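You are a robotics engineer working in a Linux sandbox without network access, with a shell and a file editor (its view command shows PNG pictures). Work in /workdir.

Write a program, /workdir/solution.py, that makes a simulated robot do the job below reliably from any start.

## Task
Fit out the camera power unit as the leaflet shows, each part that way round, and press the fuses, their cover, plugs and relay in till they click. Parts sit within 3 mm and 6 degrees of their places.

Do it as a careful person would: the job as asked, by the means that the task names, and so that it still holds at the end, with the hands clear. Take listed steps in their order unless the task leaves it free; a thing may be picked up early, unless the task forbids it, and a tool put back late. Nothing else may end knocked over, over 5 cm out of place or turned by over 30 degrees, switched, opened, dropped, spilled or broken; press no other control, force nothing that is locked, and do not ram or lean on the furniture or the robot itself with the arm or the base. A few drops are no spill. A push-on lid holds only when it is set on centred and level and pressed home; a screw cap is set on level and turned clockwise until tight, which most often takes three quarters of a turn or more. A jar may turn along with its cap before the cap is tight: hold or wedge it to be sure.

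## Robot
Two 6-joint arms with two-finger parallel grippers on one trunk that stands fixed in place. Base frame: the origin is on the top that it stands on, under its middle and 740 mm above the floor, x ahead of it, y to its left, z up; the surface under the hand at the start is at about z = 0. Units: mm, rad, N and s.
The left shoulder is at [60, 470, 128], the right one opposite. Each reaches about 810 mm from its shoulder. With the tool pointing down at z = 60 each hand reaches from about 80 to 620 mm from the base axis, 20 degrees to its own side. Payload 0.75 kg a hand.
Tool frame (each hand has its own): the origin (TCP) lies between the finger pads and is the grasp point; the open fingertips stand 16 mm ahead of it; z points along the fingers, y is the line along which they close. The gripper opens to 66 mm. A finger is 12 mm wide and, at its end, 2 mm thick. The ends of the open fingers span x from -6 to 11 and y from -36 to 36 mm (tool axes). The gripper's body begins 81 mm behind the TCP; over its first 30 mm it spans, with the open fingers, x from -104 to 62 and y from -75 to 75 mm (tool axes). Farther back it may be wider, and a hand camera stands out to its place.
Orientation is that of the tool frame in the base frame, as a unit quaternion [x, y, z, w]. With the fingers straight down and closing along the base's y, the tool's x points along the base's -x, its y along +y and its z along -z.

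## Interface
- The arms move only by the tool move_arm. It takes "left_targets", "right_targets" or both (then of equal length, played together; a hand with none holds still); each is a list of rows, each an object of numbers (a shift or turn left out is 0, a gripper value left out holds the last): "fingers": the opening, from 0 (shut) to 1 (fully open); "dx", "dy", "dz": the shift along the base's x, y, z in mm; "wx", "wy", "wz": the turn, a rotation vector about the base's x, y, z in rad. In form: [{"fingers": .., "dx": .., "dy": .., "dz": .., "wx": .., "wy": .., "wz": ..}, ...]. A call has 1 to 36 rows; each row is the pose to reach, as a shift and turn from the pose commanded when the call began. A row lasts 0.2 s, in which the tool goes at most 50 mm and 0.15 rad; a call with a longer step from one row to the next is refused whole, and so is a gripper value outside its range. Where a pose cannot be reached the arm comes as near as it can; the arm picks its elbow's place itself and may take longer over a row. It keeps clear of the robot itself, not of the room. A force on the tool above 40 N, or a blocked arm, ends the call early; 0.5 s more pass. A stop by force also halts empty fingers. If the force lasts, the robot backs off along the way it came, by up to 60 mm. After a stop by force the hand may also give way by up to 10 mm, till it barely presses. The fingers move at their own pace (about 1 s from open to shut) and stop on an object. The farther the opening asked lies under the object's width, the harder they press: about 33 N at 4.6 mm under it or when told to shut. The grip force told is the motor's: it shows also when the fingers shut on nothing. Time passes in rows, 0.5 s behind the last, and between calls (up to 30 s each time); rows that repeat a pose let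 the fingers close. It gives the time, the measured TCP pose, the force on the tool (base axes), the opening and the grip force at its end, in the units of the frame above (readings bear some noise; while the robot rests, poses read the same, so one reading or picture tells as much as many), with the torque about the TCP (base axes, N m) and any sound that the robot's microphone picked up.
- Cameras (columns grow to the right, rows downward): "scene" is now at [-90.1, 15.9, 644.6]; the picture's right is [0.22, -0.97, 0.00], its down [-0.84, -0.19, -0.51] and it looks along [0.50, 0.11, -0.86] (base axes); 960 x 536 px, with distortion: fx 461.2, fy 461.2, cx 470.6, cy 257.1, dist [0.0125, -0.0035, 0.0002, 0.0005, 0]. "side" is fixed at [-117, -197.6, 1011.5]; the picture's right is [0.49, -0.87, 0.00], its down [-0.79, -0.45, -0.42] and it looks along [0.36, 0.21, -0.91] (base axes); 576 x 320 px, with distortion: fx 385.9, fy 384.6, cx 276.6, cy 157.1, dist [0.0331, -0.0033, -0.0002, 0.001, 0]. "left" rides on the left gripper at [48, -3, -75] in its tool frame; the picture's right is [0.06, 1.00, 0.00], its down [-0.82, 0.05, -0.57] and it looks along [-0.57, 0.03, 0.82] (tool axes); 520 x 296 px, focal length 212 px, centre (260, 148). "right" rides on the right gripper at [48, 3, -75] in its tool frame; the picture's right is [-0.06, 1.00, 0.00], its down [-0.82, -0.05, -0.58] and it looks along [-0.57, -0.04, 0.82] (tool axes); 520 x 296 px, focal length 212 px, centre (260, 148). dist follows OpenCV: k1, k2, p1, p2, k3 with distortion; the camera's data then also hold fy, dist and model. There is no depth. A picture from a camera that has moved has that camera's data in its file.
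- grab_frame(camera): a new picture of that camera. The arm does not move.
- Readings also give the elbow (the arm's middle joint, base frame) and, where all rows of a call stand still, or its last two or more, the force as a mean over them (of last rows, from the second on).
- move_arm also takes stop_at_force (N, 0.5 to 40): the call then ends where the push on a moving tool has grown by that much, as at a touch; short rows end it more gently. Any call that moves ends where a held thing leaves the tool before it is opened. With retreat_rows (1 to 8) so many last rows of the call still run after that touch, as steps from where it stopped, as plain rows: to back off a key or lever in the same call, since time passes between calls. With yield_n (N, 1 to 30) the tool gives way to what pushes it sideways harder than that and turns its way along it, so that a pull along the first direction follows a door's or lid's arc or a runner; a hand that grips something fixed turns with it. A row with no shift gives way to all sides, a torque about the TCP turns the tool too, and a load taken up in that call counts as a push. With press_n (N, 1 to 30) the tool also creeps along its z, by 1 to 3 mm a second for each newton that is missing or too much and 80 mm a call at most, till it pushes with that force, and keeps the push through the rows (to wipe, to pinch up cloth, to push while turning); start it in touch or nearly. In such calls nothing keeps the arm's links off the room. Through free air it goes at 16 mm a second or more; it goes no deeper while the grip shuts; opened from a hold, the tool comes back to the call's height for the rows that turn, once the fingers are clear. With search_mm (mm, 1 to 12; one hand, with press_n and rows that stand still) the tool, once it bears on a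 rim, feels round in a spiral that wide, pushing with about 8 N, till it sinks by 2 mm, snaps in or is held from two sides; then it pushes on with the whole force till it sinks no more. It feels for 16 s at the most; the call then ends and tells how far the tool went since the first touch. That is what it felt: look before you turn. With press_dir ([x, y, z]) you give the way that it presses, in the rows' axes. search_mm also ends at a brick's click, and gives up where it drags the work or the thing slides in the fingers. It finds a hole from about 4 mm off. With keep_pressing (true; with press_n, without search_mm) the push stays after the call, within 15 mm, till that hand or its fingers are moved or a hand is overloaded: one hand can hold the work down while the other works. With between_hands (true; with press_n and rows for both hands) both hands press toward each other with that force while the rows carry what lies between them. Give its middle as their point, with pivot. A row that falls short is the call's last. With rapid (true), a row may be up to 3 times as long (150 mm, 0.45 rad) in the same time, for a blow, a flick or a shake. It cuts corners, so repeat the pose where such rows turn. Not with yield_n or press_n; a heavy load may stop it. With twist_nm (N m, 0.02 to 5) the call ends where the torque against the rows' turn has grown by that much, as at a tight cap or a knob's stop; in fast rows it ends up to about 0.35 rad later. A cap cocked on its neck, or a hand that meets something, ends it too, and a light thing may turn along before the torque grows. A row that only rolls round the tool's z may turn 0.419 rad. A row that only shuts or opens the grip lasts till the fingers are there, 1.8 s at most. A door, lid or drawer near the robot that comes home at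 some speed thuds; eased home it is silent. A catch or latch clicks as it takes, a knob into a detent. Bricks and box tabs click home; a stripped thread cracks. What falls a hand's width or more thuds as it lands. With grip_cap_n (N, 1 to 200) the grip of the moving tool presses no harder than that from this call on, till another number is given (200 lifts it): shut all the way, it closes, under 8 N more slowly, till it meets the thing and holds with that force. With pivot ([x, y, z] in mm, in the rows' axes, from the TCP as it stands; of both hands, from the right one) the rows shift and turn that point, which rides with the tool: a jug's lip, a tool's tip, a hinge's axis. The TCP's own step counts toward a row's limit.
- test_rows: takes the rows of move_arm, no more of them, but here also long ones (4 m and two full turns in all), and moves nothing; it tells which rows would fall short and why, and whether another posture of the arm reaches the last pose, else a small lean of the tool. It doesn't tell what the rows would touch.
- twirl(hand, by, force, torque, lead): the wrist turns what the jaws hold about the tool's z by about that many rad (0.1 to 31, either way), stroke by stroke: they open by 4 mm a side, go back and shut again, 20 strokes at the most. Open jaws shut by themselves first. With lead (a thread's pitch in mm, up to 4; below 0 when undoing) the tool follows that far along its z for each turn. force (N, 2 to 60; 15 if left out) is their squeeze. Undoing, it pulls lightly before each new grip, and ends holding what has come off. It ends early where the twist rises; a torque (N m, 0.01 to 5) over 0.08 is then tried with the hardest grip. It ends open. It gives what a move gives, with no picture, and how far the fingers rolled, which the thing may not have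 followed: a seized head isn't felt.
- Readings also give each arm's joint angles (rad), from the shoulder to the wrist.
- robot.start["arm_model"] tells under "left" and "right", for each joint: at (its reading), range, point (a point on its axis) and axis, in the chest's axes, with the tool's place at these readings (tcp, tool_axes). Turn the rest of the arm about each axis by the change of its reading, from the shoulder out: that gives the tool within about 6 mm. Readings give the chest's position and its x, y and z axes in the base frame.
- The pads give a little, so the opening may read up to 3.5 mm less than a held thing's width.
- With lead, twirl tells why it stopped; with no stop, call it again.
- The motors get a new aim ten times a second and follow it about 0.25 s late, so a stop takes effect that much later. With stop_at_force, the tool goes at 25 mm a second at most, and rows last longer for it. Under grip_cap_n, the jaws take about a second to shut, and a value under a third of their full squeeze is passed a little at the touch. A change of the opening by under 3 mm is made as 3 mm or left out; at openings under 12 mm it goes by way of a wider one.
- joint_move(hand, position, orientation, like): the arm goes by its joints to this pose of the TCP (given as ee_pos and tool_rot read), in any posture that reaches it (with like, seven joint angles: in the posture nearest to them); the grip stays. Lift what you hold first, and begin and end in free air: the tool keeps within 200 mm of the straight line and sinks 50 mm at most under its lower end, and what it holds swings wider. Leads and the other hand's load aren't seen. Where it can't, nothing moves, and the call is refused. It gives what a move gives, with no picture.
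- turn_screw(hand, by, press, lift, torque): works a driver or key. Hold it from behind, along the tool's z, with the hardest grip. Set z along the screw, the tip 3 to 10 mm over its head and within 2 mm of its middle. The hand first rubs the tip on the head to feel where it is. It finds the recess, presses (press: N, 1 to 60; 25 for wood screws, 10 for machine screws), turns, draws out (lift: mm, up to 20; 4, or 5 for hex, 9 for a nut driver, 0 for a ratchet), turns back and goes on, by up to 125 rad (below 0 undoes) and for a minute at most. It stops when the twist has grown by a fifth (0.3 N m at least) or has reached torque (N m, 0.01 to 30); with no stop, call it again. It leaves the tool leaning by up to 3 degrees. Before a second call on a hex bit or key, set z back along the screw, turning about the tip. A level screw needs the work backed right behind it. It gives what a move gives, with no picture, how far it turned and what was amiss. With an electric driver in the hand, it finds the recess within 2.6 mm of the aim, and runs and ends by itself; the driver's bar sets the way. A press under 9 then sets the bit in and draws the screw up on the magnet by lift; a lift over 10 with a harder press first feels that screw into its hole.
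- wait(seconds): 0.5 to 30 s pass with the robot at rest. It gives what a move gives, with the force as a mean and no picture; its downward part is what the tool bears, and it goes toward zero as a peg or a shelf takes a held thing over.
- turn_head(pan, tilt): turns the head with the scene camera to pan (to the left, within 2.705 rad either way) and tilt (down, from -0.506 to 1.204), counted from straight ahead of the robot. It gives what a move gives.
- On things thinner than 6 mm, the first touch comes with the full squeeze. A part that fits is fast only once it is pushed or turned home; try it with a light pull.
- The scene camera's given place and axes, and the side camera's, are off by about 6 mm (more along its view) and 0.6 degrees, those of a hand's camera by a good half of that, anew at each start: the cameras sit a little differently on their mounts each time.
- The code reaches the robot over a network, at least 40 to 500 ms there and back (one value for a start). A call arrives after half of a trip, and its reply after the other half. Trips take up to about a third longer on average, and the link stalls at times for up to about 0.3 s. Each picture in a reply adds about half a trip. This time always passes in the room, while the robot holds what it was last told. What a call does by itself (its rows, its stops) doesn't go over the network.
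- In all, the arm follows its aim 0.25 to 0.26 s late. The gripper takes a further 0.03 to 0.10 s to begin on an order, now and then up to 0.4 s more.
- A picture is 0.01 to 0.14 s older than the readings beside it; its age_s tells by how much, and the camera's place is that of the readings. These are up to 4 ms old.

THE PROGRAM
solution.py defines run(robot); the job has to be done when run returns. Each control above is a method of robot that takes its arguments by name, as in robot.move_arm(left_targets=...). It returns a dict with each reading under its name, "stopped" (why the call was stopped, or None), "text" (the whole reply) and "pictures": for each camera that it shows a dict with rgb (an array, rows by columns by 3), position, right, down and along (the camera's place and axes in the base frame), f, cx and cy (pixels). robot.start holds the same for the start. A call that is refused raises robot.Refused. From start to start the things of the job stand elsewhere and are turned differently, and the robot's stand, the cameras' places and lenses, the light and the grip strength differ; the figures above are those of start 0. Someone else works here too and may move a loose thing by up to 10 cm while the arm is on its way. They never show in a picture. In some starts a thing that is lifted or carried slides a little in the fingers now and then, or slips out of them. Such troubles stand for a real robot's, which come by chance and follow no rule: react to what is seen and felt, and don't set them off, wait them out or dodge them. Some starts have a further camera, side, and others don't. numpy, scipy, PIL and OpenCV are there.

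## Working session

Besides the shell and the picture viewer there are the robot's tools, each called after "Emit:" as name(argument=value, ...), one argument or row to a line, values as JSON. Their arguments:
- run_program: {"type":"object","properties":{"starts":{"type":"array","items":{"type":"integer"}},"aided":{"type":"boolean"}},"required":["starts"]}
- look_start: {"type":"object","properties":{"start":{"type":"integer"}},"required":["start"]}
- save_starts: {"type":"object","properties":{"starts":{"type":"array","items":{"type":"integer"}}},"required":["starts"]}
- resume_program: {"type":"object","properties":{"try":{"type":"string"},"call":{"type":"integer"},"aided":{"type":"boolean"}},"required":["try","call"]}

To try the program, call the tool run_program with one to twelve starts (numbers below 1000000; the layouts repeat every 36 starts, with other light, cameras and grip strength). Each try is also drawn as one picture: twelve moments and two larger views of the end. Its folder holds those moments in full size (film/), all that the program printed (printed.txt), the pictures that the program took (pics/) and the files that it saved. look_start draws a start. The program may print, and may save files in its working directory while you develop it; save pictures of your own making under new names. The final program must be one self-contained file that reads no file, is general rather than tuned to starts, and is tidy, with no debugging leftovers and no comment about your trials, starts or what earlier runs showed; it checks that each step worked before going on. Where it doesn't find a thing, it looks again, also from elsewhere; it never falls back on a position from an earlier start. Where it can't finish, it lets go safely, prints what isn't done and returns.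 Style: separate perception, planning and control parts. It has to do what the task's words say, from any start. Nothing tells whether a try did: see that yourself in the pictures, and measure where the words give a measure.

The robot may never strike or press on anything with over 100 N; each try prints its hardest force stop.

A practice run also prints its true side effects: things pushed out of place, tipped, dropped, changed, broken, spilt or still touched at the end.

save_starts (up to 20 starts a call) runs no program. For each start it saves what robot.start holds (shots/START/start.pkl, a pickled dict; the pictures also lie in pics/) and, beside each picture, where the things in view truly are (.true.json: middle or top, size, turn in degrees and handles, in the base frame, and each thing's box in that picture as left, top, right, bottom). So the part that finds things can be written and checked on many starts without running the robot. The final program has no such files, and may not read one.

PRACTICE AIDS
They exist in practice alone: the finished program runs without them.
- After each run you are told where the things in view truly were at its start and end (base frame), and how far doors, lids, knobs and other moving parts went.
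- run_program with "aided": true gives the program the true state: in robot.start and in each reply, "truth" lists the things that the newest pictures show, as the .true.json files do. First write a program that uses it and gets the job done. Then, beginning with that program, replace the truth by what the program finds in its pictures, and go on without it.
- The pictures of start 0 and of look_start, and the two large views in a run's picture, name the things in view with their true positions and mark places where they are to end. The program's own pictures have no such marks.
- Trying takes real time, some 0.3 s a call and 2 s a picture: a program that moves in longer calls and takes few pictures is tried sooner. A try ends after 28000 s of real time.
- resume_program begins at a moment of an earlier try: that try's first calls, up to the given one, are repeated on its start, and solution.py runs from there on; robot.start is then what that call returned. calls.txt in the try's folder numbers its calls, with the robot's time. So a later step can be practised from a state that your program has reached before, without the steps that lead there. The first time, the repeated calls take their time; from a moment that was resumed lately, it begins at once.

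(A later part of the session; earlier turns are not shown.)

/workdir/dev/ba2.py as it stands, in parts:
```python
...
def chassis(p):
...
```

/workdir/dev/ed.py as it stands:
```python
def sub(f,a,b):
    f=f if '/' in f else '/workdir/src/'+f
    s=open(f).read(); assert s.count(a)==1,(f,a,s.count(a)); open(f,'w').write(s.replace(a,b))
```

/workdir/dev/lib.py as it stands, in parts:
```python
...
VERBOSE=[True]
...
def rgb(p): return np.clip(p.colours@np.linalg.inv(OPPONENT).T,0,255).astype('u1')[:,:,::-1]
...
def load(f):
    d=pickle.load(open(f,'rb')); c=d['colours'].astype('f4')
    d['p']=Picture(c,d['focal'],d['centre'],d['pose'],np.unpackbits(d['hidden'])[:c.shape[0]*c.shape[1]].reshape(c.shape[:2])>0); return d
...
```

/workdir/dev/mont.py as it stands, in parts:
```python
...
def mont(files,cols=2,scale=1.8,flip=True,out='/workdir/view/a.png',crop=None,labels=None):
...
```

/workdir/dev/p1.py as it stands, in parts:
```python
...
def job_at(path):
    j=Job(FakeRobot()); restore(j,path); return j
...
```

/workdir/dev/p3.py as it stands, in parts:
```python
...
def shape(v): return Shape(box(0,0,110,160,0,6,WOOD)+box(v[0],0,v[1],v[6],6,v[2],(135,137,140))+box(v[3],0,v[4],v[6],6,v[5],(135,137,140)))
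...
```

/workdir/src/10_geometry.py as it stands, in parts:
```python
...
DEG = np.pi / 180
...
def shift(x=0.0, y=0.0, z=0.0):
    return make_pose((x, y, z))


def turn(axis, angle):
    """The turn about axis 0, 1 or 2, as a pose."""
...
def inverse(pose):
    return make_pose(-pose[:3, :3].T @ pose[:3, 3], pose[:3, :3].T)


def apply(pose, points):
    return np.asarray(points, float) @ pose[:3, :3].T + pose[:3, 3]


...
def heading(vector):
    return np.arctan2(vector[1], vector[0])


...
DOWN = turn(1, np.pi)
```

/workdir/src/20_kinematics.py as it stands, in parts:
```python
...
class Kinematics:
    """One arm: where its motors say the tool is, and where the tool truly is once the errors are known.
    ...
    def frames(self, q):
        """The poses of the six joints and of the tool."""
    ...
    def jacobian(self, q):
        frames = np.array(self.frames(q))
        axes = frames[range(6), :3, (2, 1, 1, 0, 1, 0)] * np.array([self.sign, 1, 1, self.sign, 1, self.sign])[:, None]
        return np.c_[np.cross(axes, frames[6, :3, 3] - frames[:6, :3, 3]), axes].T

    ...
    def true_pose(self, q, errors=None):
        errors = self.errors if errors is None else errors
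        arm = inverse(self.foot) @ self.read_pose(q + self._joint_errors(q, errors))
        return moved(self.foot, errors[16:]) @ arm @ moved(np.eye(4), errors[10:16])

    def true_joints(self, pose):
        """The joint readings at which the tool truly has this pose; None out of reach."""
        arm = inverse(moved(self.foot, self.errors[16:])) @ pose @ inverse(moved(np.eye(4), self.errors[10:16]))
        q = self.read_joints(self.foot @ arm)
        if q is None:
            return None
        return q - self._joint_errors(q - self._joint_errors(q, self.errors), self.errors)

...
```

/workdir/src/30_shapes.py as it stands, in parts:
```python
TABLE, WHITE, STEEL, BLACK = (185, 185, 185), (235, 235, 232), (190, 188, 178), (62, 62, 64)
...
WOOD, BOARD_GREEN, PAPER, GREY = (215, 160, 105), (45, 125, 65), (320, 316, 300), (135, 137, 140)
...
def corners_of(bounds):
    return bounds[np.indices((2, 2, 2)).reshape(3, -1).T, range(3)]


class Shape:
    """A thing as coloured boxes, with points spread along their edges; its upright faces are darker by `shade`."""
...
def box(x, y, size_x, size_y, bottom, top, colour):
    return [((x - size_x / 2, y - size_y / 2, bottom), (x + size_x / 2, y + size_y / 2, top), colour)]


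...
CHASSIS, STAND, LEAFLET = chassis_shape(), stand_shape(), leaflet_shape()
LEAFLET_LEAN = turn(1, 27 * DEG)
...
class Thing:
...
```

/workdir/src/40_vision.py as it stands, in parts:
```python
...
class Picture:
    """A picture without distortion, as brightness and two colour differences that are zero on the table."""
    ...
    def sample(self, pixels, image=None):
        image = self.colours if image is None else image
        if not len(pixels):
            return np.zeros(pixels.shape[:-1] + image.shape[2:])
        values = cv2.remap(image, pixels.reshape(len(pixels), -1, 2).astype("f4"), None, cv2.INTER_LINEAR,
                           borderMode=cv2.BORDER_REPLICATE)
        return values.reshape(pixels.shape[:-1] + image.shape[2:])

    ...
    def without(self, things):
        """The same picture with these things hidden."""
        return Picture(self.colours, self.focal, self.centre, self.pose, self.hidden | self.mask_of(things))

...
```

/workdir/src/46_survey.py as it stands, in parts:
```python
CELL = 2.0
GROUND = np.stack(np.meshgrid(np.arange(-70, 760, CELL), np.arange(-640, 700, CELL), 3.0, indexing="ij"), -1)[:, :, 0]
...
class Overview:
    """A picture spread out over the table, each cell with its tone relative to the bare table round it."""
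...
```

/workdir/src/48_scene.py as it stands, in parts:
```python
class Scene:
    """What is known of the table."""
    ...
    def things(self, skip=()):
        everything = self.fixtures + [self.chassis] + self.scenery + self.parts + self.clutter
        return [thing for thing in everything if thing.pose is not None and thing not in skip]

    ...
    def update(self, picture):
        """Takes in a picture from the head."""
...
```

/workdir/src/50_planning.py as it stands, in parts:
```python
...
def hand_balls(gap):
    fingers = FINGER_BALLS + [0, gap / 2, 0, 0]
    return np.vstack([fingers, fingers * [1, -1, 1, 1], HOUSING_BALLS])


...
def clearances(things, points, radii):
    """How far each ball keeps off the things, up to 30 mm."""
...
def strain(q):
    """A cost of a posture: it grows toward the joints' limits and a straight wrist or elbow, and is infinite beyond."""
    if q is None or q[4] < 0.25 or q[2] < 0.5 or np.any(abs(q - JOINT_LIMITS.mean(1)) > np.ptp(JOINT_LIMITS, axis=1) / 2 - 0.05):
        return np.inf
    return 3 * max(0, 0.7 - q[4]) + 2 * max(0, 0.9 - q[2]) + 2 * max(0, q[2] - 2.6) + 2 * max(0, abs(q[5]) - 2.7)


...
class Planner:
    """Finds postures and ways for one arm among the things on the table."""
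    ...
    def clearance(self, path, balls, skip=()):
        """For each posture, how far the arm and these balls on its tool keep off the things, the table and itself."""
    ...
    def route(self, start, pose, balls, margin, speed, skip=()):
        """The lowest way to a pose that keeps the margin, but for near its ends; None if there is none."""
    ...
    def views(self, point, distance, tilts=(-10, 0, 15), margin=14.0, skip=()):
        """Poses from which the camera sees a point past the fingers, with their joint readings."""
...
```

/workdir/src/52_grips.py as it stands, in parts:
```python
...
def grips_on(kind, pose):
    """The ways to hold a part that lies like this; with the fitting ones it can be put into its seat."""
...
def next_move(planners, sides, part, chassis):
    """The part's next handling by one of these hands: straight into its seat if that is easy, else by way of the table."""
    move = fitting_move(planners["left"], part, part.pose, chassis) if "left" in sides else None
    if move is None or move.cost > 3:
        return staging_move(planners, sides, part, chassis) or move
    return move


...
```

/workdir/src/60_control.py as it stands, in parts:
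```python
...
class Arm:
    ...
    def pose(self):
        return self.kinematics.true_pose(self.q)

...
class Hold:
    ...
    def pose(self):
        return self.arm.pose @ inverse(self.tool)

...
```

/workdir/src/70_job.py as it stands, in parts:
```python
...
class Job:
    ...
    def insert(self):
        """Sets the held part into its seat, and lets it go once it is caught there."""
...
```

View /workdir/view/a.png

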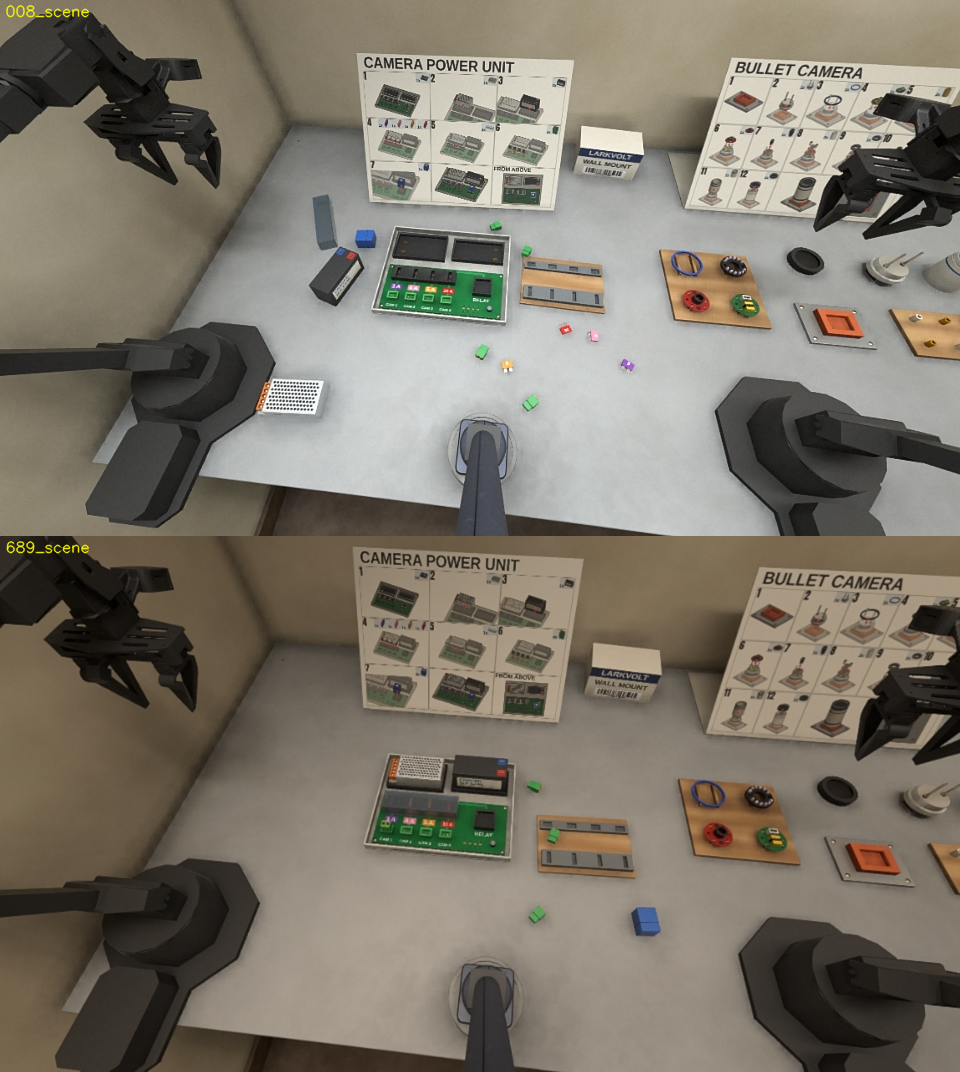

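```bash
cd /workdir; sed -n 578,590p runs/028_start7/calls.txt; cat > /tmp/a.py <<'E'
import sys; sys.path.insert(0,'/workdir/dev')
from p1 import *
j=job_at('runs/028_start7/keep/state_571.pkl'); k=j.left.kinematics; pl=j.cell.planners['left']
for n in (130,131,136,137,140,141):
    f=glob.glob('runs/028_start7/keep/%d_*'%n)[0]; d=load(f); tool=d['p'].pose@inverse(k.mount); q=k.true_joints(tool); print(f[-20:],tool[:3,3],tool[:3,2],tool[:3,0],q, np.linalg.svd(k.jacobian(q)/np.array([1000]*3+[1]*3)[:,None])[1][-1])
    if n==131: q0=q
path=pl.route(q0,shift(300,470,250)@DOWN,hand_balls(66),12,34)
for q in path[:9]: print(q,k.true_pose(q)[:3,3],k.frames(q)[3][:3,3],pl.clearance([q],hand_balls(66)))
print([ (t.shape.size,t.centre) for t in j.scene.scenery+j.scene.clutter])
E
python3 /tmp/a.py; python3 dev/mont.py runs/028_start7/film/09_1467s.png runs/028_start7/film/10_1532s.png -s 1 -n
```

```text
578 1434.8 s move_arm
579 1436.3 s move_arm
580 1436.6 s grab_frame
581 1440.5 s move_arm
582 1442.0 s move_arm
583 1443.0 s joint_move
584 1444.8 s move_arm
585 1445.8 s joint_move
586 1447.5 s move_arm
587 1448.8 s move_arm
588 1449.9 s joint_move
589 1451.7 s move_arm
590 1452.9 s move_arm
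ep/130_look_plug.pkl [347.77 -25.74  94.5 ] [ 0.   -0.01 -1.  ] [-0.5   0.87 -0.01] [1.04 0.9  0.57 0.   1.66 0.01] 0.044903645677938066
ep/131_look_plug.pkl [386.27 -68.08  65.52] [ 0.23 -0.12 -0.97] [ 0.84 -0.48  0.26] [ 1.06  0.99  0.52 -0.13  1.41 -2.58] 0.039055810500459455
ep/136_look_plug.pkl [348.81 -25.35  89.32] [-0. -0. -1.] [-0.5   0.87 -0.  ] [1.04 0.92 0.57 0.01 1.66 0.  ] 0.044518916235548135
ep/137_look_plug.pkl [384.75 -68.48  66.55] [ 0.23 -0.13 -0.97] [ 0.84 -0.48  0.26] [ 1.07  0.97  0.55 -0.13  1.39 -2.57] 0.04273436967187431
ep/140_look_plug.pkl [348.12 -27.08  89.47] [-0.   -0.01 -1.  ] [-0.5   0.86 -0.  ] [1.04 0.92 0.55 0.01 1.67 0.01] 0.04246996960029925
ep/141_look_plug.pkl [385.32 -67.95  64.85] [ 0.23 -0.13 -0.97] [ 0.84 -0.48  0.26] [ 1.07  0.98  0.55 -0.13  1.38 -2.57] 0.04286006473312414
[ 1.06  0.99  0.52 -0.13  1.41 -2.58] [386.27 -68.08  65.52] [343.02 -39.94 259.58] [20.]
[ 1.06  0.99  0.53 -0.13  1.4  -2.57] [387.19 -67.05  65.89] [343.95 -39.05 259.97] [19.68]
[ 1.06  0.98  0.54 -0.13  1.4  -2.56] [389.9  -63.95  67.  ] [346.73 -36.37 261.15] [19.14]
[ 1.04  0.97  0.56 -0.13  1.4  -2.53] [394.32 -58.73  68.85] [351.27 -31.85 263.11] [18.63]
[ 1.03  0.95  0.59 -0.13  1.39 -2.49] [400.28 -51.36  71.4 ] [357.42 -25.44 265.82] [20.58]
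[ 1.01  0.92  0.63 -0.12  1.38 -2.45] [407.57 -41.77  74.66] [364.98 -17.06 269.27] [23.92]
[ 0.99  0.89  0.67 -0.12  1.37 -2.39] [415.93 -29.91  78.58] [373.7   -6.63 273.43] [30.]
[ 0.96  0.86  0.72 -0.12  1.37 -2.32] [425.02 -15.73  83.14] [383.27   5.91 278.25] [30.]
[ 0.93  0.82  0.77 -0.12  1.36 -2.25] [434.48   0.78  88.3 ] [393.35  20.62 283.69] [30.]
[(array([110., 160.,  15.]), array([ 259.62, -150.39,    7.5 ])), (array([170.66, 158.76,  32.  ]), array([ 336.76, -418.64,   16.  ])), (array([ 60.1, 420. , 298. ]), array([644.81, 102.01, 119.16])), (array([1500.,  100.,  900.]), array([300., 632., 450.])), (array([995., 320., 270.]), array([426.5, 539. , 135. ])), (array([389., 500., 270.]), array([ 725.5, -391. ,  135. ])), (array([ 98., 100.,  55.]), array([ 278. , -591. ,   27.5])), (array([92., 80., 55.]), array([ 421. , -601. ,   27.5])), (array([84., 40., 55.]), array([  89. , -621. ,   27.5]))]
```

View /workdir/view/a.png

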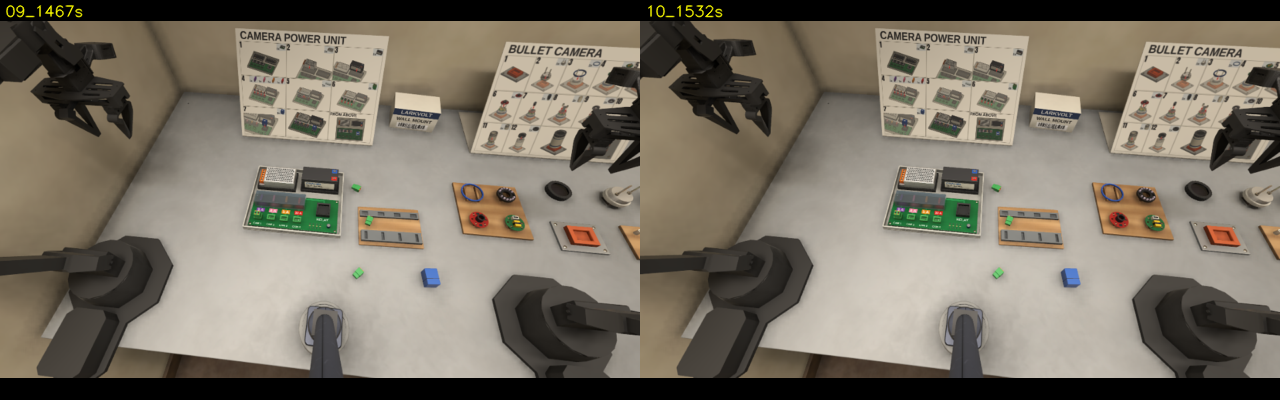

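```bash
cd /workdir; ls -t dev | head -70 | tr '\n' ' '; grep -l "next_move" dev/*.py; cat truthlib.py | head -30
```

```text
devtools.py h2.py i1.py e23.py e22.py f2.py ed.py p3.py p2.py p1.py m6.py m5.py m4.py m3.py m2.py m1.py a1.py h1.py e21.py f1.py e20.py tr.sh s2.py s5.py s8.py s7.py s6.py s4.py s3.py s1.py e14.py e13.py t6.py t5.pkl t5.py lib.py t4.py e12.py base2.py q1.py e11.py t3.pkl t3.py e10.py kv.py e9.py truthworld.py t2.py e8.py crops2.py crops.pkl crops.py e7.py e6.py e5.py t1.pkl t1.py fing.py an5.py an4b.pkl an4.pkl an4.py an3.py ex4.py ex_view.py ex_base.py an2.py ba2.pkl track0.py ba2.py import json,glob
def things(s):
    out=[]
    for f in sorted(glob.glob(f'/workdir/shots/{s}/pics/*.true.json')):
        for t in json.load(open(f))['things']:
            if not any(u['name']==t['name'] and u['centre']==t['centre'] for u in out): out.append(t)
    return out
```

```bash
cd /workdir; cat dev/truthworld.py; echo ------; cat dev/p3.py | head -40; echo -----; cat dev/s7.py | head -40; echo ----; cat dev/s8.py | head -30
```

```text
def truth_world(T,parts):
    """dev only: things from the truth list"""
    names={'supply':'supply module','battery':'backup battery','plug':'output plug','relay':'blue relay'}
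    things=fixtures(); left=list(T); out={}
    for t in T:
        c=t['centre']; y=t['yaw']*DEG
        if t['name']=='power unit chassis': out['chassis']=Thing(CHASSIS,shift(c[0],c[1])@turn(2,y+np.pi/2)); things.append(out['chassis'])
        if t['name']=='fuse stand': out['stand']=Thing(STAND,shift(c[0],c[1])@turn(2,y+np.pi/2),0.5); things.append(out['stand'])
        if t['name']=='leaflet': things.append(Thing(LEAFLET,shift(c[0],c[1])@turn(2,y+np.pi/2)@shift(-96)@LEAFLET_LEAN,3)); out['leaflet']=things[-1]
        if t['name']=='sensor board': things.append(Thing(KIT_BOARD,shift(c[0]+42,c[1]-44),3))
    if 'leaflet' not in out: things.append(Thing(LEAFLET,shift(490,120)@LEAFLET_LEAN,3))
    things.append(Thing(Shape(box(300,50,1500,100,0,900,WHITE)),shift(0,out['chassis'].pose[1,3]+485)))
    for p in parts:
        t=next((t for t in left if t['name']==names.get(p.kind.name,p.kind.name)),None)
        if t is None: continue
        left.remove(t); c=t['centre']
        R=turn(2,t['yaw']*DEG)@(turn(1,t['tilt']*DEG) if p.kind.small else np.eye(4))
        p.pose=shift(*c)@R@shift(*-p.shape.centre); p.doubt=1
    return things+parts,out

def aided_start(robot):
    c=Cell(robot); tmp=[Thing(LEAFLET,shift(480,120)@LEAFLET_LEAN,3)]; c.things+=tmp
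    for a in c.arms.values(): a.settle()
    c.park('left'); c.park('right'); robot.turn_head(pan=0.1,tilt=0.98)
    r=robot.grab_frame(camera='scene'); T=list(r['truth']); T+=[t for t in robot.start['truth'] if not any(u['name']==t['name'] and np.linalg.norm(np.subtract(u['centre'],t['centre']))<3 for u in T)]
    things,o=truth_world(T,c.parts); c.chassis=o['chassis']; c.things[:]=things
    return c
------
from p1 import *
from scipy.optimize import minimize
sets=[]
for run,state,pats in (('023_start5',122,['*look_purple*']),('023_start3',325,['073*','074*','075*'])):
    j=job_at('runs/%s/keep/state_%d.pkl'%(run,state)); st=j.scene.stand()[0]
    fs=[f for p in pats for f in sorted(glob.glob('runs/%s/keep/%s'%(run,p)))[:3]]
    sets.append(([load(f)['p'].without([p for p in j.scene.parts if p.pose is not None]) for f in fs],st.pose))
def shape(v): return Shape(box(0,0,110,160,0,6,WOOD)+box(v[0],0,v[1],v[6],6,v[2],(135,137,140))+box(v[3],0,v[4],v[6],6,v[5],(135,137,140)))
def cost(v,show=False):
    sh=shape(v); c=[]
    for ps,T in sets:
        for p in ps:
            fit=fit_edges([p],sh,T,belief(3,.01),(4,3,2)); e=drawn_edges(p,sh,fit.pose); px=p.project(apply(fit.pose,e.points))[0]; u,s=find_edges(p,px,e,3)
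            c.append(np.mean(np.log1p((np.sum((u-px)*e.normals,1)/.5)**2)))
            if show: print(fit.share,fit.count)
    return np.mean(c)
v=np.array([-32.7,27.6,15,31.5,17.6,13,150.])
for _ in range(2):
  for i in range(7):
    xs=np.array([-1,-.5,0,.5,1]); cs=[cost(v+np.eye(7)[i]*x) for x in xs]; a=np.polyfit(xs,cs,2); v[i]+=np.clip(-a[1]/2/max(a[0],1e-3),-1,1)
  print(v,cost(v))
cost(v,True)
-----
from lib import *
s=int(sys.argv[1]); p=Picture.develop(pickle.load(open(f'runs/008_start{s}/scene.pkl','rb'))); ov=Overview(p.without(fixtures()))
ims=[rgb(Picture(p.sample(ov.pixels),1,0,None))[::-1,::-1].copy()]; lab=['']
for k in dict.fromkeys(q.kind for q in parts_in_order()):
    if k.name in sys.argv[2].split(','): ims.append(cv2.cvtColor((np.clip(ov.coloured(k.colour),0,1)*255).astype('u1')[::-1,::-1].copy(),8)); lab.append(k.name)
ims.append(cv2.cvtColor((np.clip(ov.coloured(WOOD,.16),0,1)*255).astype('u1')[::-1,::-1].copy(),8)); lab.append('wood')
mont(ims,3,1,False,labels=lab)
----
from lib import *
ims=[];lab=[]
for f in sorted(glob.glob('runs/01[3-8]*/keep/*.pkl')):
    if 'state' in f: continue
    d=load(f) 
    if 'p' not in d: continue
    p=d['p']
    if p.shows(np.array([[0,0,0],[0,0,60.]]),15).all(): ims.append((abs(p.pose[1,3])/ (abs(p.pose[0,3])+50),f))
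ims.sort(reverse=True); print(len(ims)); out=[]
for _,f in ims[:4]:
    p=load(f)['p']; print(f,p.pose[:3,3]); im=draw(p,[],1.5)
    for t in fixtures()[:1]:
        for l,h in zip(t.shape.low,t.shape.high):
            c=p.project(corners_of(np.array([l,np.minimum(h,150)])))[0]*1.5; cv2.polylines(im,[cv2.convexHull(c.round().astype('i4'))],True,(255,0,255))
    out.append(im[::-1,::-1].copy())
out+=[cv2.resize(cv2.imread(f),None,fx=1.3,fy=1.3) for f in sorted(glob.glob('shots/*/pics/*side.png'))[1:3]]
mont(out,2,1,False)
```

```bash
cd /workdir; cat dev/p2.py; echo ----; cat dev/s5.py | head -30; echo; cat dev/s2.py | head -30; ls shots/13 shots/13/pics; ls runs/008_start13 runs/008_start* -d | head -20 | tr '\n' ' '
```

```text
from p1 import *
j=job_at('runs/023_start5/keep/state_122.pkl'); st=j.scene.stand()[0]; ims=[]
for f in sorted(glob.glob('runs/023_start5/keep/*look_purple*'))[0:3]:
    d=load(f)
    ims.append(rectify(d['p'],st.pose,(-65,65),(-90,90),15,4))
j=job_at('runs/023_start3/keep/state_325.pkl'); st=j.scene.stand()[0]; ims2=[]
for n in ('073','074','076'):
    d=load(glob.glob('runs/023_start3/keep/%s*'%n)[0]); ims2.append(rectify(d['p'],st.pose,(-65,65),(-90,90),15,4))
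cv2.imwrite('view/a.png',np.vstack([np.hstack(ims),np.hstack(ims2)]))
----
from lib import *
from truthlib import things as TT
ims=[]
for s in (4,):
    p=Picture.develop(pickle.load(open(f'runs/008_start{s}/scene.pkl','rb'))); ov=Overview(p.without(fixtures()))
    ch=find_chassis(ov); true=shift(round((ch[0,3]-13)/50)*50+13,round(ch[1,3]/50)*50); p.pose=camera_step(ov.picture,ch,true)@p.pose
    t=[t for t in TT(s) if t['name']=='leaflet'][0]; c=t['centre']
    T=shift(c[0],c[1])@turn(2,t['yaw']*DEG+np.pi/2)@shift(-96)@LEAFLET_LEAN@turn(2,np.pi)
    ims.append(rectify(p,T,(-240,240),(-30,310),0,1.8,(1,2,0),20))
S=shapes()
for f in sorted(glob.glob('runs/01[35]*/keep/*look_fuse_cover*'))[-4:]:
    d=load(f); ims.append(zoomed(d['p'],apply(d['items'][0][1],S['fuse cover'].centre),170,[],150))
mont([ims[0],np.vstack([np.hstack(ims[1:3]),np.hstack(ims[3:5])])],2,1,False)

from lib import *
from truthlib import things as TT
NM={'supply':'supply module','battery':'backup battery','plug':'output plug','relay':'blue relay'}
ims=[];lab=[]; LOG=[]
def trace(*a): LOG.append(a)
find_parts.__globals__['trace']=trace
for s in map(int,sys.argv[1:]):
    t0=time.time(); p=Picture.develop(pickle.load(open(f'runs/008_start{s}/scene.pkl','rb'))); ov=Overview(p.without(fixtures())); T=TT(s); LOG.clear()
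    ch=find_chassis(ov); true=shift(round((ch[0,3]-13)/50)*50+13,round(ch[1,3]/50)*50)
    p.pose=camera_step(ov.picture,ch,true)@p.pose; ov=Overview(p.without(fixtures()))
    known=[Thing(CHASSIS,true)]+find_boards(ov)+find_leaflet(p)+find_wall(ov); t1=time.time()
    allowed=~ov.covered([k for k in known if k.shape is not STAND],1)&(GROUND[...,1]>-430)&(GROUND[...,0]<640); out=[]
    im=rgb(Picture(p.sample(ov.pixels),1,0,None)).copy()
    F=find_parts(ov,parts_in_order(),allowed,[]); known+=[Thing(q.shape,P) for q,P in F.items()]
    for _,name,sc,c in LOG:
        tr=[t['centre'] for t in T if t['name']==NM.get(name,name)]; out.append('%s %d/%s'%(name[:3],sc*100,'?' if not tr else round(min(np.linalg.norm((c-x)[:2]) for x in tr))))
    cl=find_clutter(ov,known)
    for t in known+cl+fixtures():
        for l,h in (zip(t.shape.low,t.shape.high) if t in cl or len(t.shape.low)<7 else [t.shape.bounds]):
            c=apply(t.pose,corners_of(np.array([l,h]))); cv2.polylines(im,[cv2.convexHull(((c[:,:2]-GROUND[0,0,:2])/CELL)[:,::-1].round().astype('i4'))],True,(0,0,255) if t in cl else (255,0,0))
    lf=[t.pose for t in known if t.shape is LEAFLET][0]
    print(s,'%.1f %.1f'%(t1-t0,time.time()-t1),len(F),*out,[(lf[:2,3]-[t['centre'][0]-96,t['centre'][1]]).round().tolist()+[round(heading(lf[:,1])/DEG-t['yaw']-180)] for t in T if t['name']=='leaflet'])
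    ims.append(im[::-1,::-1].copy()); lab.append(str(s))
mont(ims[:6],3,1,False,labels=lab[:6])
shots/13:
pics
start.pkl

shots/13/pics:
000_left.json
000_left.png
000_left.true.json
000_right.json
000_right.png
000_right.true.json
000_scene.json
000_scene.png
000_scene.true.json
000_side.json
000_side.png
000_side.true.json
runs/008_start0 runs/008_start1 runs/008_start10 runs/008_start11 runs/008_start2 runs/008_start3 runs/008_start4 runs/008_start5 runs/008_start6 runs/008_start7 runs/008_start8 runs/008_start9 ls: cannot access 'runs/008_start13': No such file or directory
```

```bash
cd /workdir; cat > dev/feas.py <<'E'
"""feas.py seed starts... : offline planning of whole layouts from truth"""
from lib import *
from truthlib import things as TT
NM={'supply':'supply module','battery':'backup battery','plug':'output plug','relay':'blue relay'}
VERBOSE[0]=False
def world(s,rng):
    T=TT(s); sc=Scene(); left=list(T); miss=[]
    g=lambda n: next((t for t in T if t['name']==n),None)
    ch=g('power unit chassis'); c=ch['centre'] if ch else [313,200] ; sc.chassis.pose=shift(c[0],c[1])
    t=g('fuse stand')
    if t: sc.scenery.append(Thing(STAND,shift(*t['centre'][:2])@turn(2,t['yaw']*DEG+np.pi/2),0))
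    t=g('leaflet'); sc.scenery.append(Thing(LEAFLET,(shift(*t['centre'][:2])@turn(2,t['yaw']*DEG+np.pi/2)@shift(-96) if t else shift(c[0]+220,c[1]+30))@LEAFLET_LEAN,6))
    sc.scenery.append(Thing(Shape(box(0,0,170,160,0,8,WOOD)+box(0,0,148,138,8,32,WOOD)),shift(c[0]+25,c[1]-520),2))
    sc.scenery.append(Thing(Shape(box(300,50,1500,100,0,900,WHITE)),shift(0,c[1]+485),8))
    for p in sc.parts:
        t=next((t for t in left if t['name']==NM.get(p.kind.name,p.kind.name)),None)
        if t is None: miss.append(p.kind.name); continue
        left.remove(t); R=turn(2,t['yaw']*DEG)@(turn(1,t['tilt']*DEG) if p.kind.small else np.eye(4))
        if p.kind.name=='plug': R=turn(2,t['yaw']*DEG)@turn(0,t['tilt']*DEG)@turn(2,np.pi/2)
        p.pose=shift(*t['centre'])@R@shift(*-p.shape.centre); p.doubt=2
        if t['tilt'] in (0,90) and t['centre'][2]<p.shape.size.min()/2+1.5: p.pose=shift(z=-apply(p.pose,p.shape.corners)[:,2].min())@p.pose
    pl={}
    for side in ('left','right'):
        k=Kinematics(side); k.errors=k.USUAL_ERRORS+np.r_[rng.normal(size=6)*[.015,.015,.015,.04,.03,.04],np.zeros(16)]; pl[side]=Planner(k,sc)
    return sc,pl,miss
def play(s,seed):
    sc,pl,miss=world(s,np.random.default_rng(seed*100+s)); out=[]; ch=sc.chassis.pose
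    for p in sc.parts:
        if p.pose is not None:
            p.doubt=0; note=''; at=p.centre
            for k in range(4):
                m=next_move(pl,['left','right'],p,ch)
                if m is None: note+=' NONE'; break
                P=pl[m.side]; vs=[v for f in (0,35) for v in P.views(p.centre,(145 if p.kind.small else 205)+f,skip=[p])] or P.views(p.centre,(215 if p.kind.small else 275),(-25,0,25,45),8.,[p])
                spread=min((a.toward@b.toward for a in vs for b in vs),default=9)
                note+=' %s%.1f'%(m.side[0],m.cost)+(' NOVIEW' if not vs else ' NARROW' if spread>.93 else '')
                if vs and P.route(vs[0].q,shift(z=m.grip.depth+14)@p.pose@m.grip.pose,hand_balls(66),5,34) is None: note+=' NOROUTE'
                if m.place is None: break
                p.pose=m.place
            else: note+=' LOOP'
            if any(x.isupper() for x in note) or k>1 or m.cost>3.5: out.append('%s(%d %d)%s'%(p.kind.name[:4],*at[:2],note))
        p.pose=ch@p.seat; p.doubt=0; p.seated=True
    print(s,ch[:2,3],'miss',len(miss),'|'.join(out),flush=True)
if __name__=='__main__':
    for s in map(int,sys.argv[2:]): play(s,int(sys.argv[1]))
E
python3 - <<'E'
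import sys; sys.path.insert(0,'dev')
from ed import sub
sub('50_planning.py','q[2] < 0.5 or','q[2] < 0.72 or')
sub('50_planning.py','2 * max(0, 0.9 - q[2])','2 * max(0, 1.0 - q[2])')
E
(python3 dev/feas.py 0 $(seq 0 17) > /tmp/f0.txt 2>&1 &  python3 dev/feas.py 0 $(seq 18 35) > /tmp/f1.txt 2>&1; wait); cat /tmp/f0.txt /tmp/f1.txt
```

```text
0 [313. 100.] miss 0 
1 [313. 100.] miss 0 
2 [313. 200.] miss 0 
3 [313. 100.] miss 0 
4 [263. 150.] miss 0 
5 [313. 200.] miss 0 plug(60 -78) l0.0 NARROW l0.0
6 [313. 100.] miss 0 
7 [313. 100.] miss 0 
8 [313. 100.] miss 0 
9 [313. 100.] miss 0 oran(490 -9) l2.0 NARROW l0.5
10 [313. 100.] miss 0 
11 [313. 100.] miss 0 pink(472 -4) l1.4 NARROW NOROUTE l0.3
12 [313. 100.] miss 0 
13 [313. 100.] miss 0 supp(45 310) l1.3 NARROW|plug(443 9) r1.4 NARROW l0.6
14 [313. 100.] miss 0 
15 [313. 100.] miss 0 plug(469 26) r2.2 NARROW l0.8
16 [313. 100.] miss 0 plug(475 -151) l1.4 NARROW|plug(410 -144) l0.5 NOROUTE
17 [313. 100.] miss 0 
18 [313. 100.] miss 0 plug(506 17) l2.0 NARROW l0.6
19 [313. 100.] miss 0 
20 [313. 100.] miss 0 
21 [313. 150.] miss 0 
22 [313. 100.] miss 0 
23 [313. 100.] miss 0 fuse(576 346) NONE
24 [313. 100.] miss 0 plug(459 11) r1.3 NARROW l0.6
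25 [313. 100.] miss 0 plug(463 -3) l1.7 NARROW
26 [313. 100.] miss 0 purp(468 14) r7.6 NARROW l0.0
27 [313. 100.] miss 0 
28 [313. 200.] miss 0 
29 [313. 100.] miss 0 
30 [313. 100.] miss 0 
31 [313. 200.] miss 0 
32 [313. 100.] miss 0 
33 [313. 200.] miss 0 
34 [313. 100.] miss 0 plug(504 -8) l2.1 NARROW l0.8
35 [263. 150.] miss 0 
```

```bash
cd /workdir; cat > /tmp/a.py <<'E'
import sys; sys.path.insert(0,'/workdir/dev')
from p1 import *
import feas
def why(P,p,limit=12):
    rows=[]
    for g in grips_on(p.kind,p.pose):
        tool=p.pose@g.pose; q=P.kinematics.true_joints(tool)
        if q is None: continue
        gap=min(g.width+8,66); balls=hand_balls(gap); fr=P.kinematics.frames(q); hand=apply(tool,balls[:,:3])
        per=[(clearances([t],hand,balls[:,3]).min(),t.shape.size.round().tolist()) for t in P.scene.things([p])]
        own=(np.linalg.norm(hand[:,None]-np.linspace(fr[2][:3,3],fr[1][:3,3],8)[2:],axis=2).min(1)-balls[:,3]).min()-48
        rows.append('w%d d%.0f c%.1f z%s q%s strain %.1f all %.1f own %.0f worst %.1f %s'%(g.width,g.depth,g.cost,tool[:3,2],q,strain(q),P.clearance([q],balls,[p])[0],own,*min(per)))
    print('\n'.join(rows[:limit]))
j=job_at('runs/028_start13/keep/state_107.pkl'); p=j.scene.parts[0]; p.pose=load(glob.glob('runs/028_start13/keep/041*')[0])['items'][0][1]; print(p.centre,j.left.kinematics.errors[:6])
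why(j.cell.planners['left'],p,14)
sc,pl,_=feas.world(23,np.random.default_rng(0)); p=sc.cover; print(p.centre,heading(p.pose[:3,0])*57,[t for t in feas.TT(23) if t['name']=='leaflet']); why(pl['left'],p,10)
E
python3 /tmp/a.py; python3 dev/mont.py shots/23/pics/000_scene.png shots/26/pics/000_scene.png -c 1 -s 1
```

```text
[ 40.76 308.4   18.14] [ 0.01 -0.    0.01  0.02  0.01 -0.02]
w51 d18 c0.0 z[ 0.    0.01 -1.  ] q[ 1.68 -0.42  2.69 -0.02  0.87 -2.96] strain 0.7 all -68.3 own 2 worst -13.4 [74.0, 120.0, 55.0]
w51 d18 c0.0 z[ 0.    0.01 -1.  ] q[ 1.69 -0.39  2.67 -0.03  0.86  0.19] strain 0.1 all -60.7 own 51 worst -14.6 [74.0, 120.0, 55.0]
w51 d18 c0.6 z[-0.01  0.27 -0.96] q[ 1.64 -0.21  2.53  0.02  1.07 -3.02] strain inf all -14.7 own 35 worst -14.7 [74.0, 120.0, 55.0]
w51 d18 c0.6 z[ 0.01 -0.25 -0.97] q[ 1.76 -0.65  2.85 -0.11  0.69 -2.82] strain 0.8 all -81.9 own -28 worst -14.2 [74.0, 120.0, 55.0]
w51 d18 c0.6 z[ 0.01 -0.25 -0.97] q[ 1.76 -0.62  2.83 -0.12  0.68  0.34] strain 0.5 all -88.6 own 27 worst -14.3 [74.0, 120.0, 55.0]
w51 d18 c0.6 z[-0.01  0.27 -0.96] q[ 1.64 -0.18  2.52  0.01  1.06  0.13] strain 0.0 all -14.4 own 73 worst -14.4 [74.0, 120.0, 55.0]
w51 d18 c1.2 z[-0.02  0.51 -0.86] q[ 1.62  0.    2.39  0.03  1.26 -3.05] strain inf all -15.5 own 57 worst -15.5 [74.0, 120.0, 55.0]
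w51 d18 c1.2 z[ 0.02 -0.49 -0.87] q[ 1.95 -0.87  3.01 -0.41  0.55 -2.4 ] strain 1.2 all -82.4 own -27 worst -31.1 [222.0, 205.0, 85.0]
w51 d18 c1.2 z[ 0.02 -0.49 -0.87] q[ 1.94 -0.84  2.98 -0.42  0.54  0.74] strain 1.2 all -88.6 own 12 worst -14.4 [74.0, 120.0, 55.0]
w51 d18 c1.2 z[-0.02  0.51 -0.86] q[1.62 0.03 2.37 0.03 1.25 0.09] strain 0.0 all -14.1 own 94 worst -14.1 [74.0, 120.0, 55.0]
w51 d18 c1.6 z[ 0.03 -0.64 -0.77] q[ 2.26 -0.97  3.11 -0.84  0.62 -1.79] strain inf all -94.2 own -21 worst -36.0 [222.0, 205.0, 85.0]
w51 d18 c1.6 z[-0.03  0.65 -0.76] q[1.61 0.16 2.29 0.04 1.38 0.08] strain 0.0 all -14.2 own 102 worst -14.2 [74.0, 120.0, 55.0]
w51 d12 c2.0 z[ 0.    0.01 -1.  ] q[ 1.68 -0.44  2.68 -0.02  0.9  -2.96] strain 0.7 all -74.1 own 3 worst -13.4 [74.0, 120.0, 55.0]
w51 d12 c2.0 z[ 0.    0.01 -1.  ] q[ 1.69 -0.41  2.66 -0.03  0.89  0.19] strain 0.1 all -66.4 own 51 worst -14.5 [74.0, 120.0, 55.0]
[576. 346.  14.] -11.938052083641214 []
w34 d14 c0.0 z[ 0. -0. -1.] q[ 0.23  0.74  1.11 -0.    1.31  0.01] strain 0.0 all -37.7 own 271 worst -37.7 [60.0, 420.0, 298.0]
w34 d14 c0.0 z[-0.  0. -1.] q[ 0.23  0.71  1.16 -0.    1.29 -3.13] strain inf all -33.8 own 218 worst -33.8 [60.0, 420.0, 298.0]
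w34 d14 c0.6 z[ 0.25 -0.05 -0.97] q[ 0.24  0.56  1.45 -0.01  0.89  0.02] strain 0.0 all -35.6 own 251 worst -35.6 [60.0, 420.0, 298.0]
w34 d14 c0.6 z[-0.25  0.05 -0.97] q[0.23 1.03 0.56 0.   1.82 0.01] strain inf all -44.7 own 249 worst -44.7 [60.0, 420.0, 298.0]
w34 d14 c0.6 z[-0.25  0.05 -0.97] q[ 0.23  0.98  0.66  0.    1.78 -3.13] strain inf all -39.3 own 207 worst -39.3 [60.0, 420.0, 298.0]
w34 d14 c0.6 z[ 0.25 -0.05 -0.97] q[ 0.24  0.54  1.49 -0.01  0.87 -3.12] strain inf all -29.5 own 237 worst -29.5 [60.0, 420.0, 298.0]
w34 d14 c1.2 z[ 0.49 -0.1  -0.87] q[ 0.24  0.44  1.73 -0.04  0.47  0.05] strain 0.7 all -29.4 own 229 worst -29.4 [60.0, 420.0, 298.0]
w34 d14 c1.2 z[ 0.49 -0.1  -0.87] q[ 0.24  0.43  1.76 -0.04  0.45 -3.09] strain inf all -28.3 own 227 worst -28.3 [60.0, 420.0, 298.0]
w34 d14 c1.6 z[ 0.63 -0.13 -0.77] q[ 0.24  0.4   1.9  -0.16  0.16 -2.97] strain inf all -27.2 own 214 worst -27.2 [60.0, 420.0, 298.0]
w34 d9 c2.0 z[ 0. -0. -1.] q[ 0.23  0.73  1.1  -0.    1.33  0.01] strain 0.0 all -38.2 own 270 worst -38.2 [60.0, 420.0, 298.0]
```

View /workdir/view/a.png

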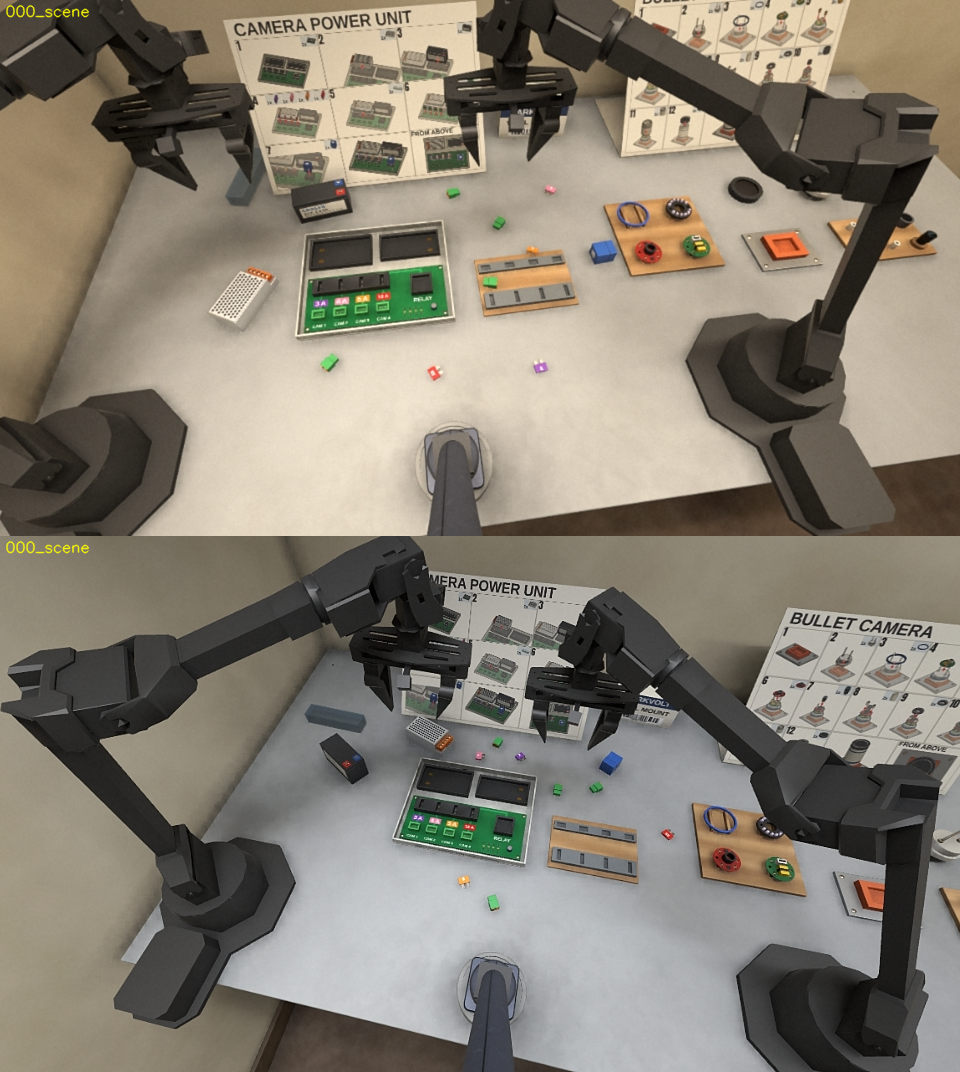

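```bash
cd /workdir; cat > dev/sv.py <<'E'
"""sv.py run/keep/NNN... : redo a survey offline and draw it"""
from p1 import *
def show(run,n=None):
    f=sorted(glob.glob(run+'/keep/*survey*'))[n if n is not None else 1]; p=load(f)['p']; sc=Scene(); sc.update(p); ov=Overview(p.without(sc.fixtures))
    im=rgb(Picture(p.sample(ov.pixels),1,0,None)).copy(); im[~ov.seen]//=2
    for t in sc.things():
        for l,h in (zip(t.shape.low,t.shape.high) if t in sc.clutter or len(t.shape.low)<7 else [t.shape.bounds]):
            c=apply(t.pose,corners_of(np.array([l,h]))); cv2.polylines(im,[cv2.convexHull(((c[:,:2]-GROUND[0,0,:2])/CELL)[:,::-1].round().astype('i4'))],True,((0,255,255) if h[2]>100 else (0,0,255)) if t in sc.clutter else (255,0,0))
    return im[::-1,::-1].copy()
if __name__=='__main__':
    ims=[show('runs/'+a.split(':')[0],int(a.split(':')[1]) if ':' in a else None) for a in sys.argv[1:]]
    mont(ims,2,1,False,labels=sys.argv[1:])
E
python3 dev/sv.py 028_start13 028_start7 028_start2 028_start4 | grep -v "^$"
```

```text
  spotted fuse 85 (408 376) batt 85 (266 298) supp 34 (341 -71) rela 93 (368 272) plug 92 (434 3) red  91 (210 -137) purp 91 (150 -239) plug 89 (149 10) plug 83 (71 -74) oran 79 (129 -34) pink 77 (200 -185)
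  spotted fuse 90 (312 426) batt 84 (418 313) supp 59 (121 273) rela 93 (132 -233) plug 93 (421 -74) red  93 (192 -317) plug 92 (372 -63) plug 91 (128 -70) purp 89 (318 -48) oran 81 (191 -192) pink 75 (367 -108) plug 67 (269 -97)
  spotted fuse 88 (511 537) batt 69 (359 405) supp 66 (235 416) plug 93 (116 258) rela 92 (382 -119) plug 86 (86 -69) plug 85 (75 142) plug 84 (71 77) red  76 (140 158) purp 74 (351 -57) oran 66 (376 34) pink 52 (319 -180)
  spotted batt 87 (49 121) fuse 87 (404 354) supp 82 (261 351) plug 94 (135 -243) plug 91 (435 35) plug 91 (345 -204) red  90 (125 -180) purp 90 (331 -102) oran 88 (390 75) rela 86 (450 -114) pink 80 (420 160) plug 63 (86 34)
```

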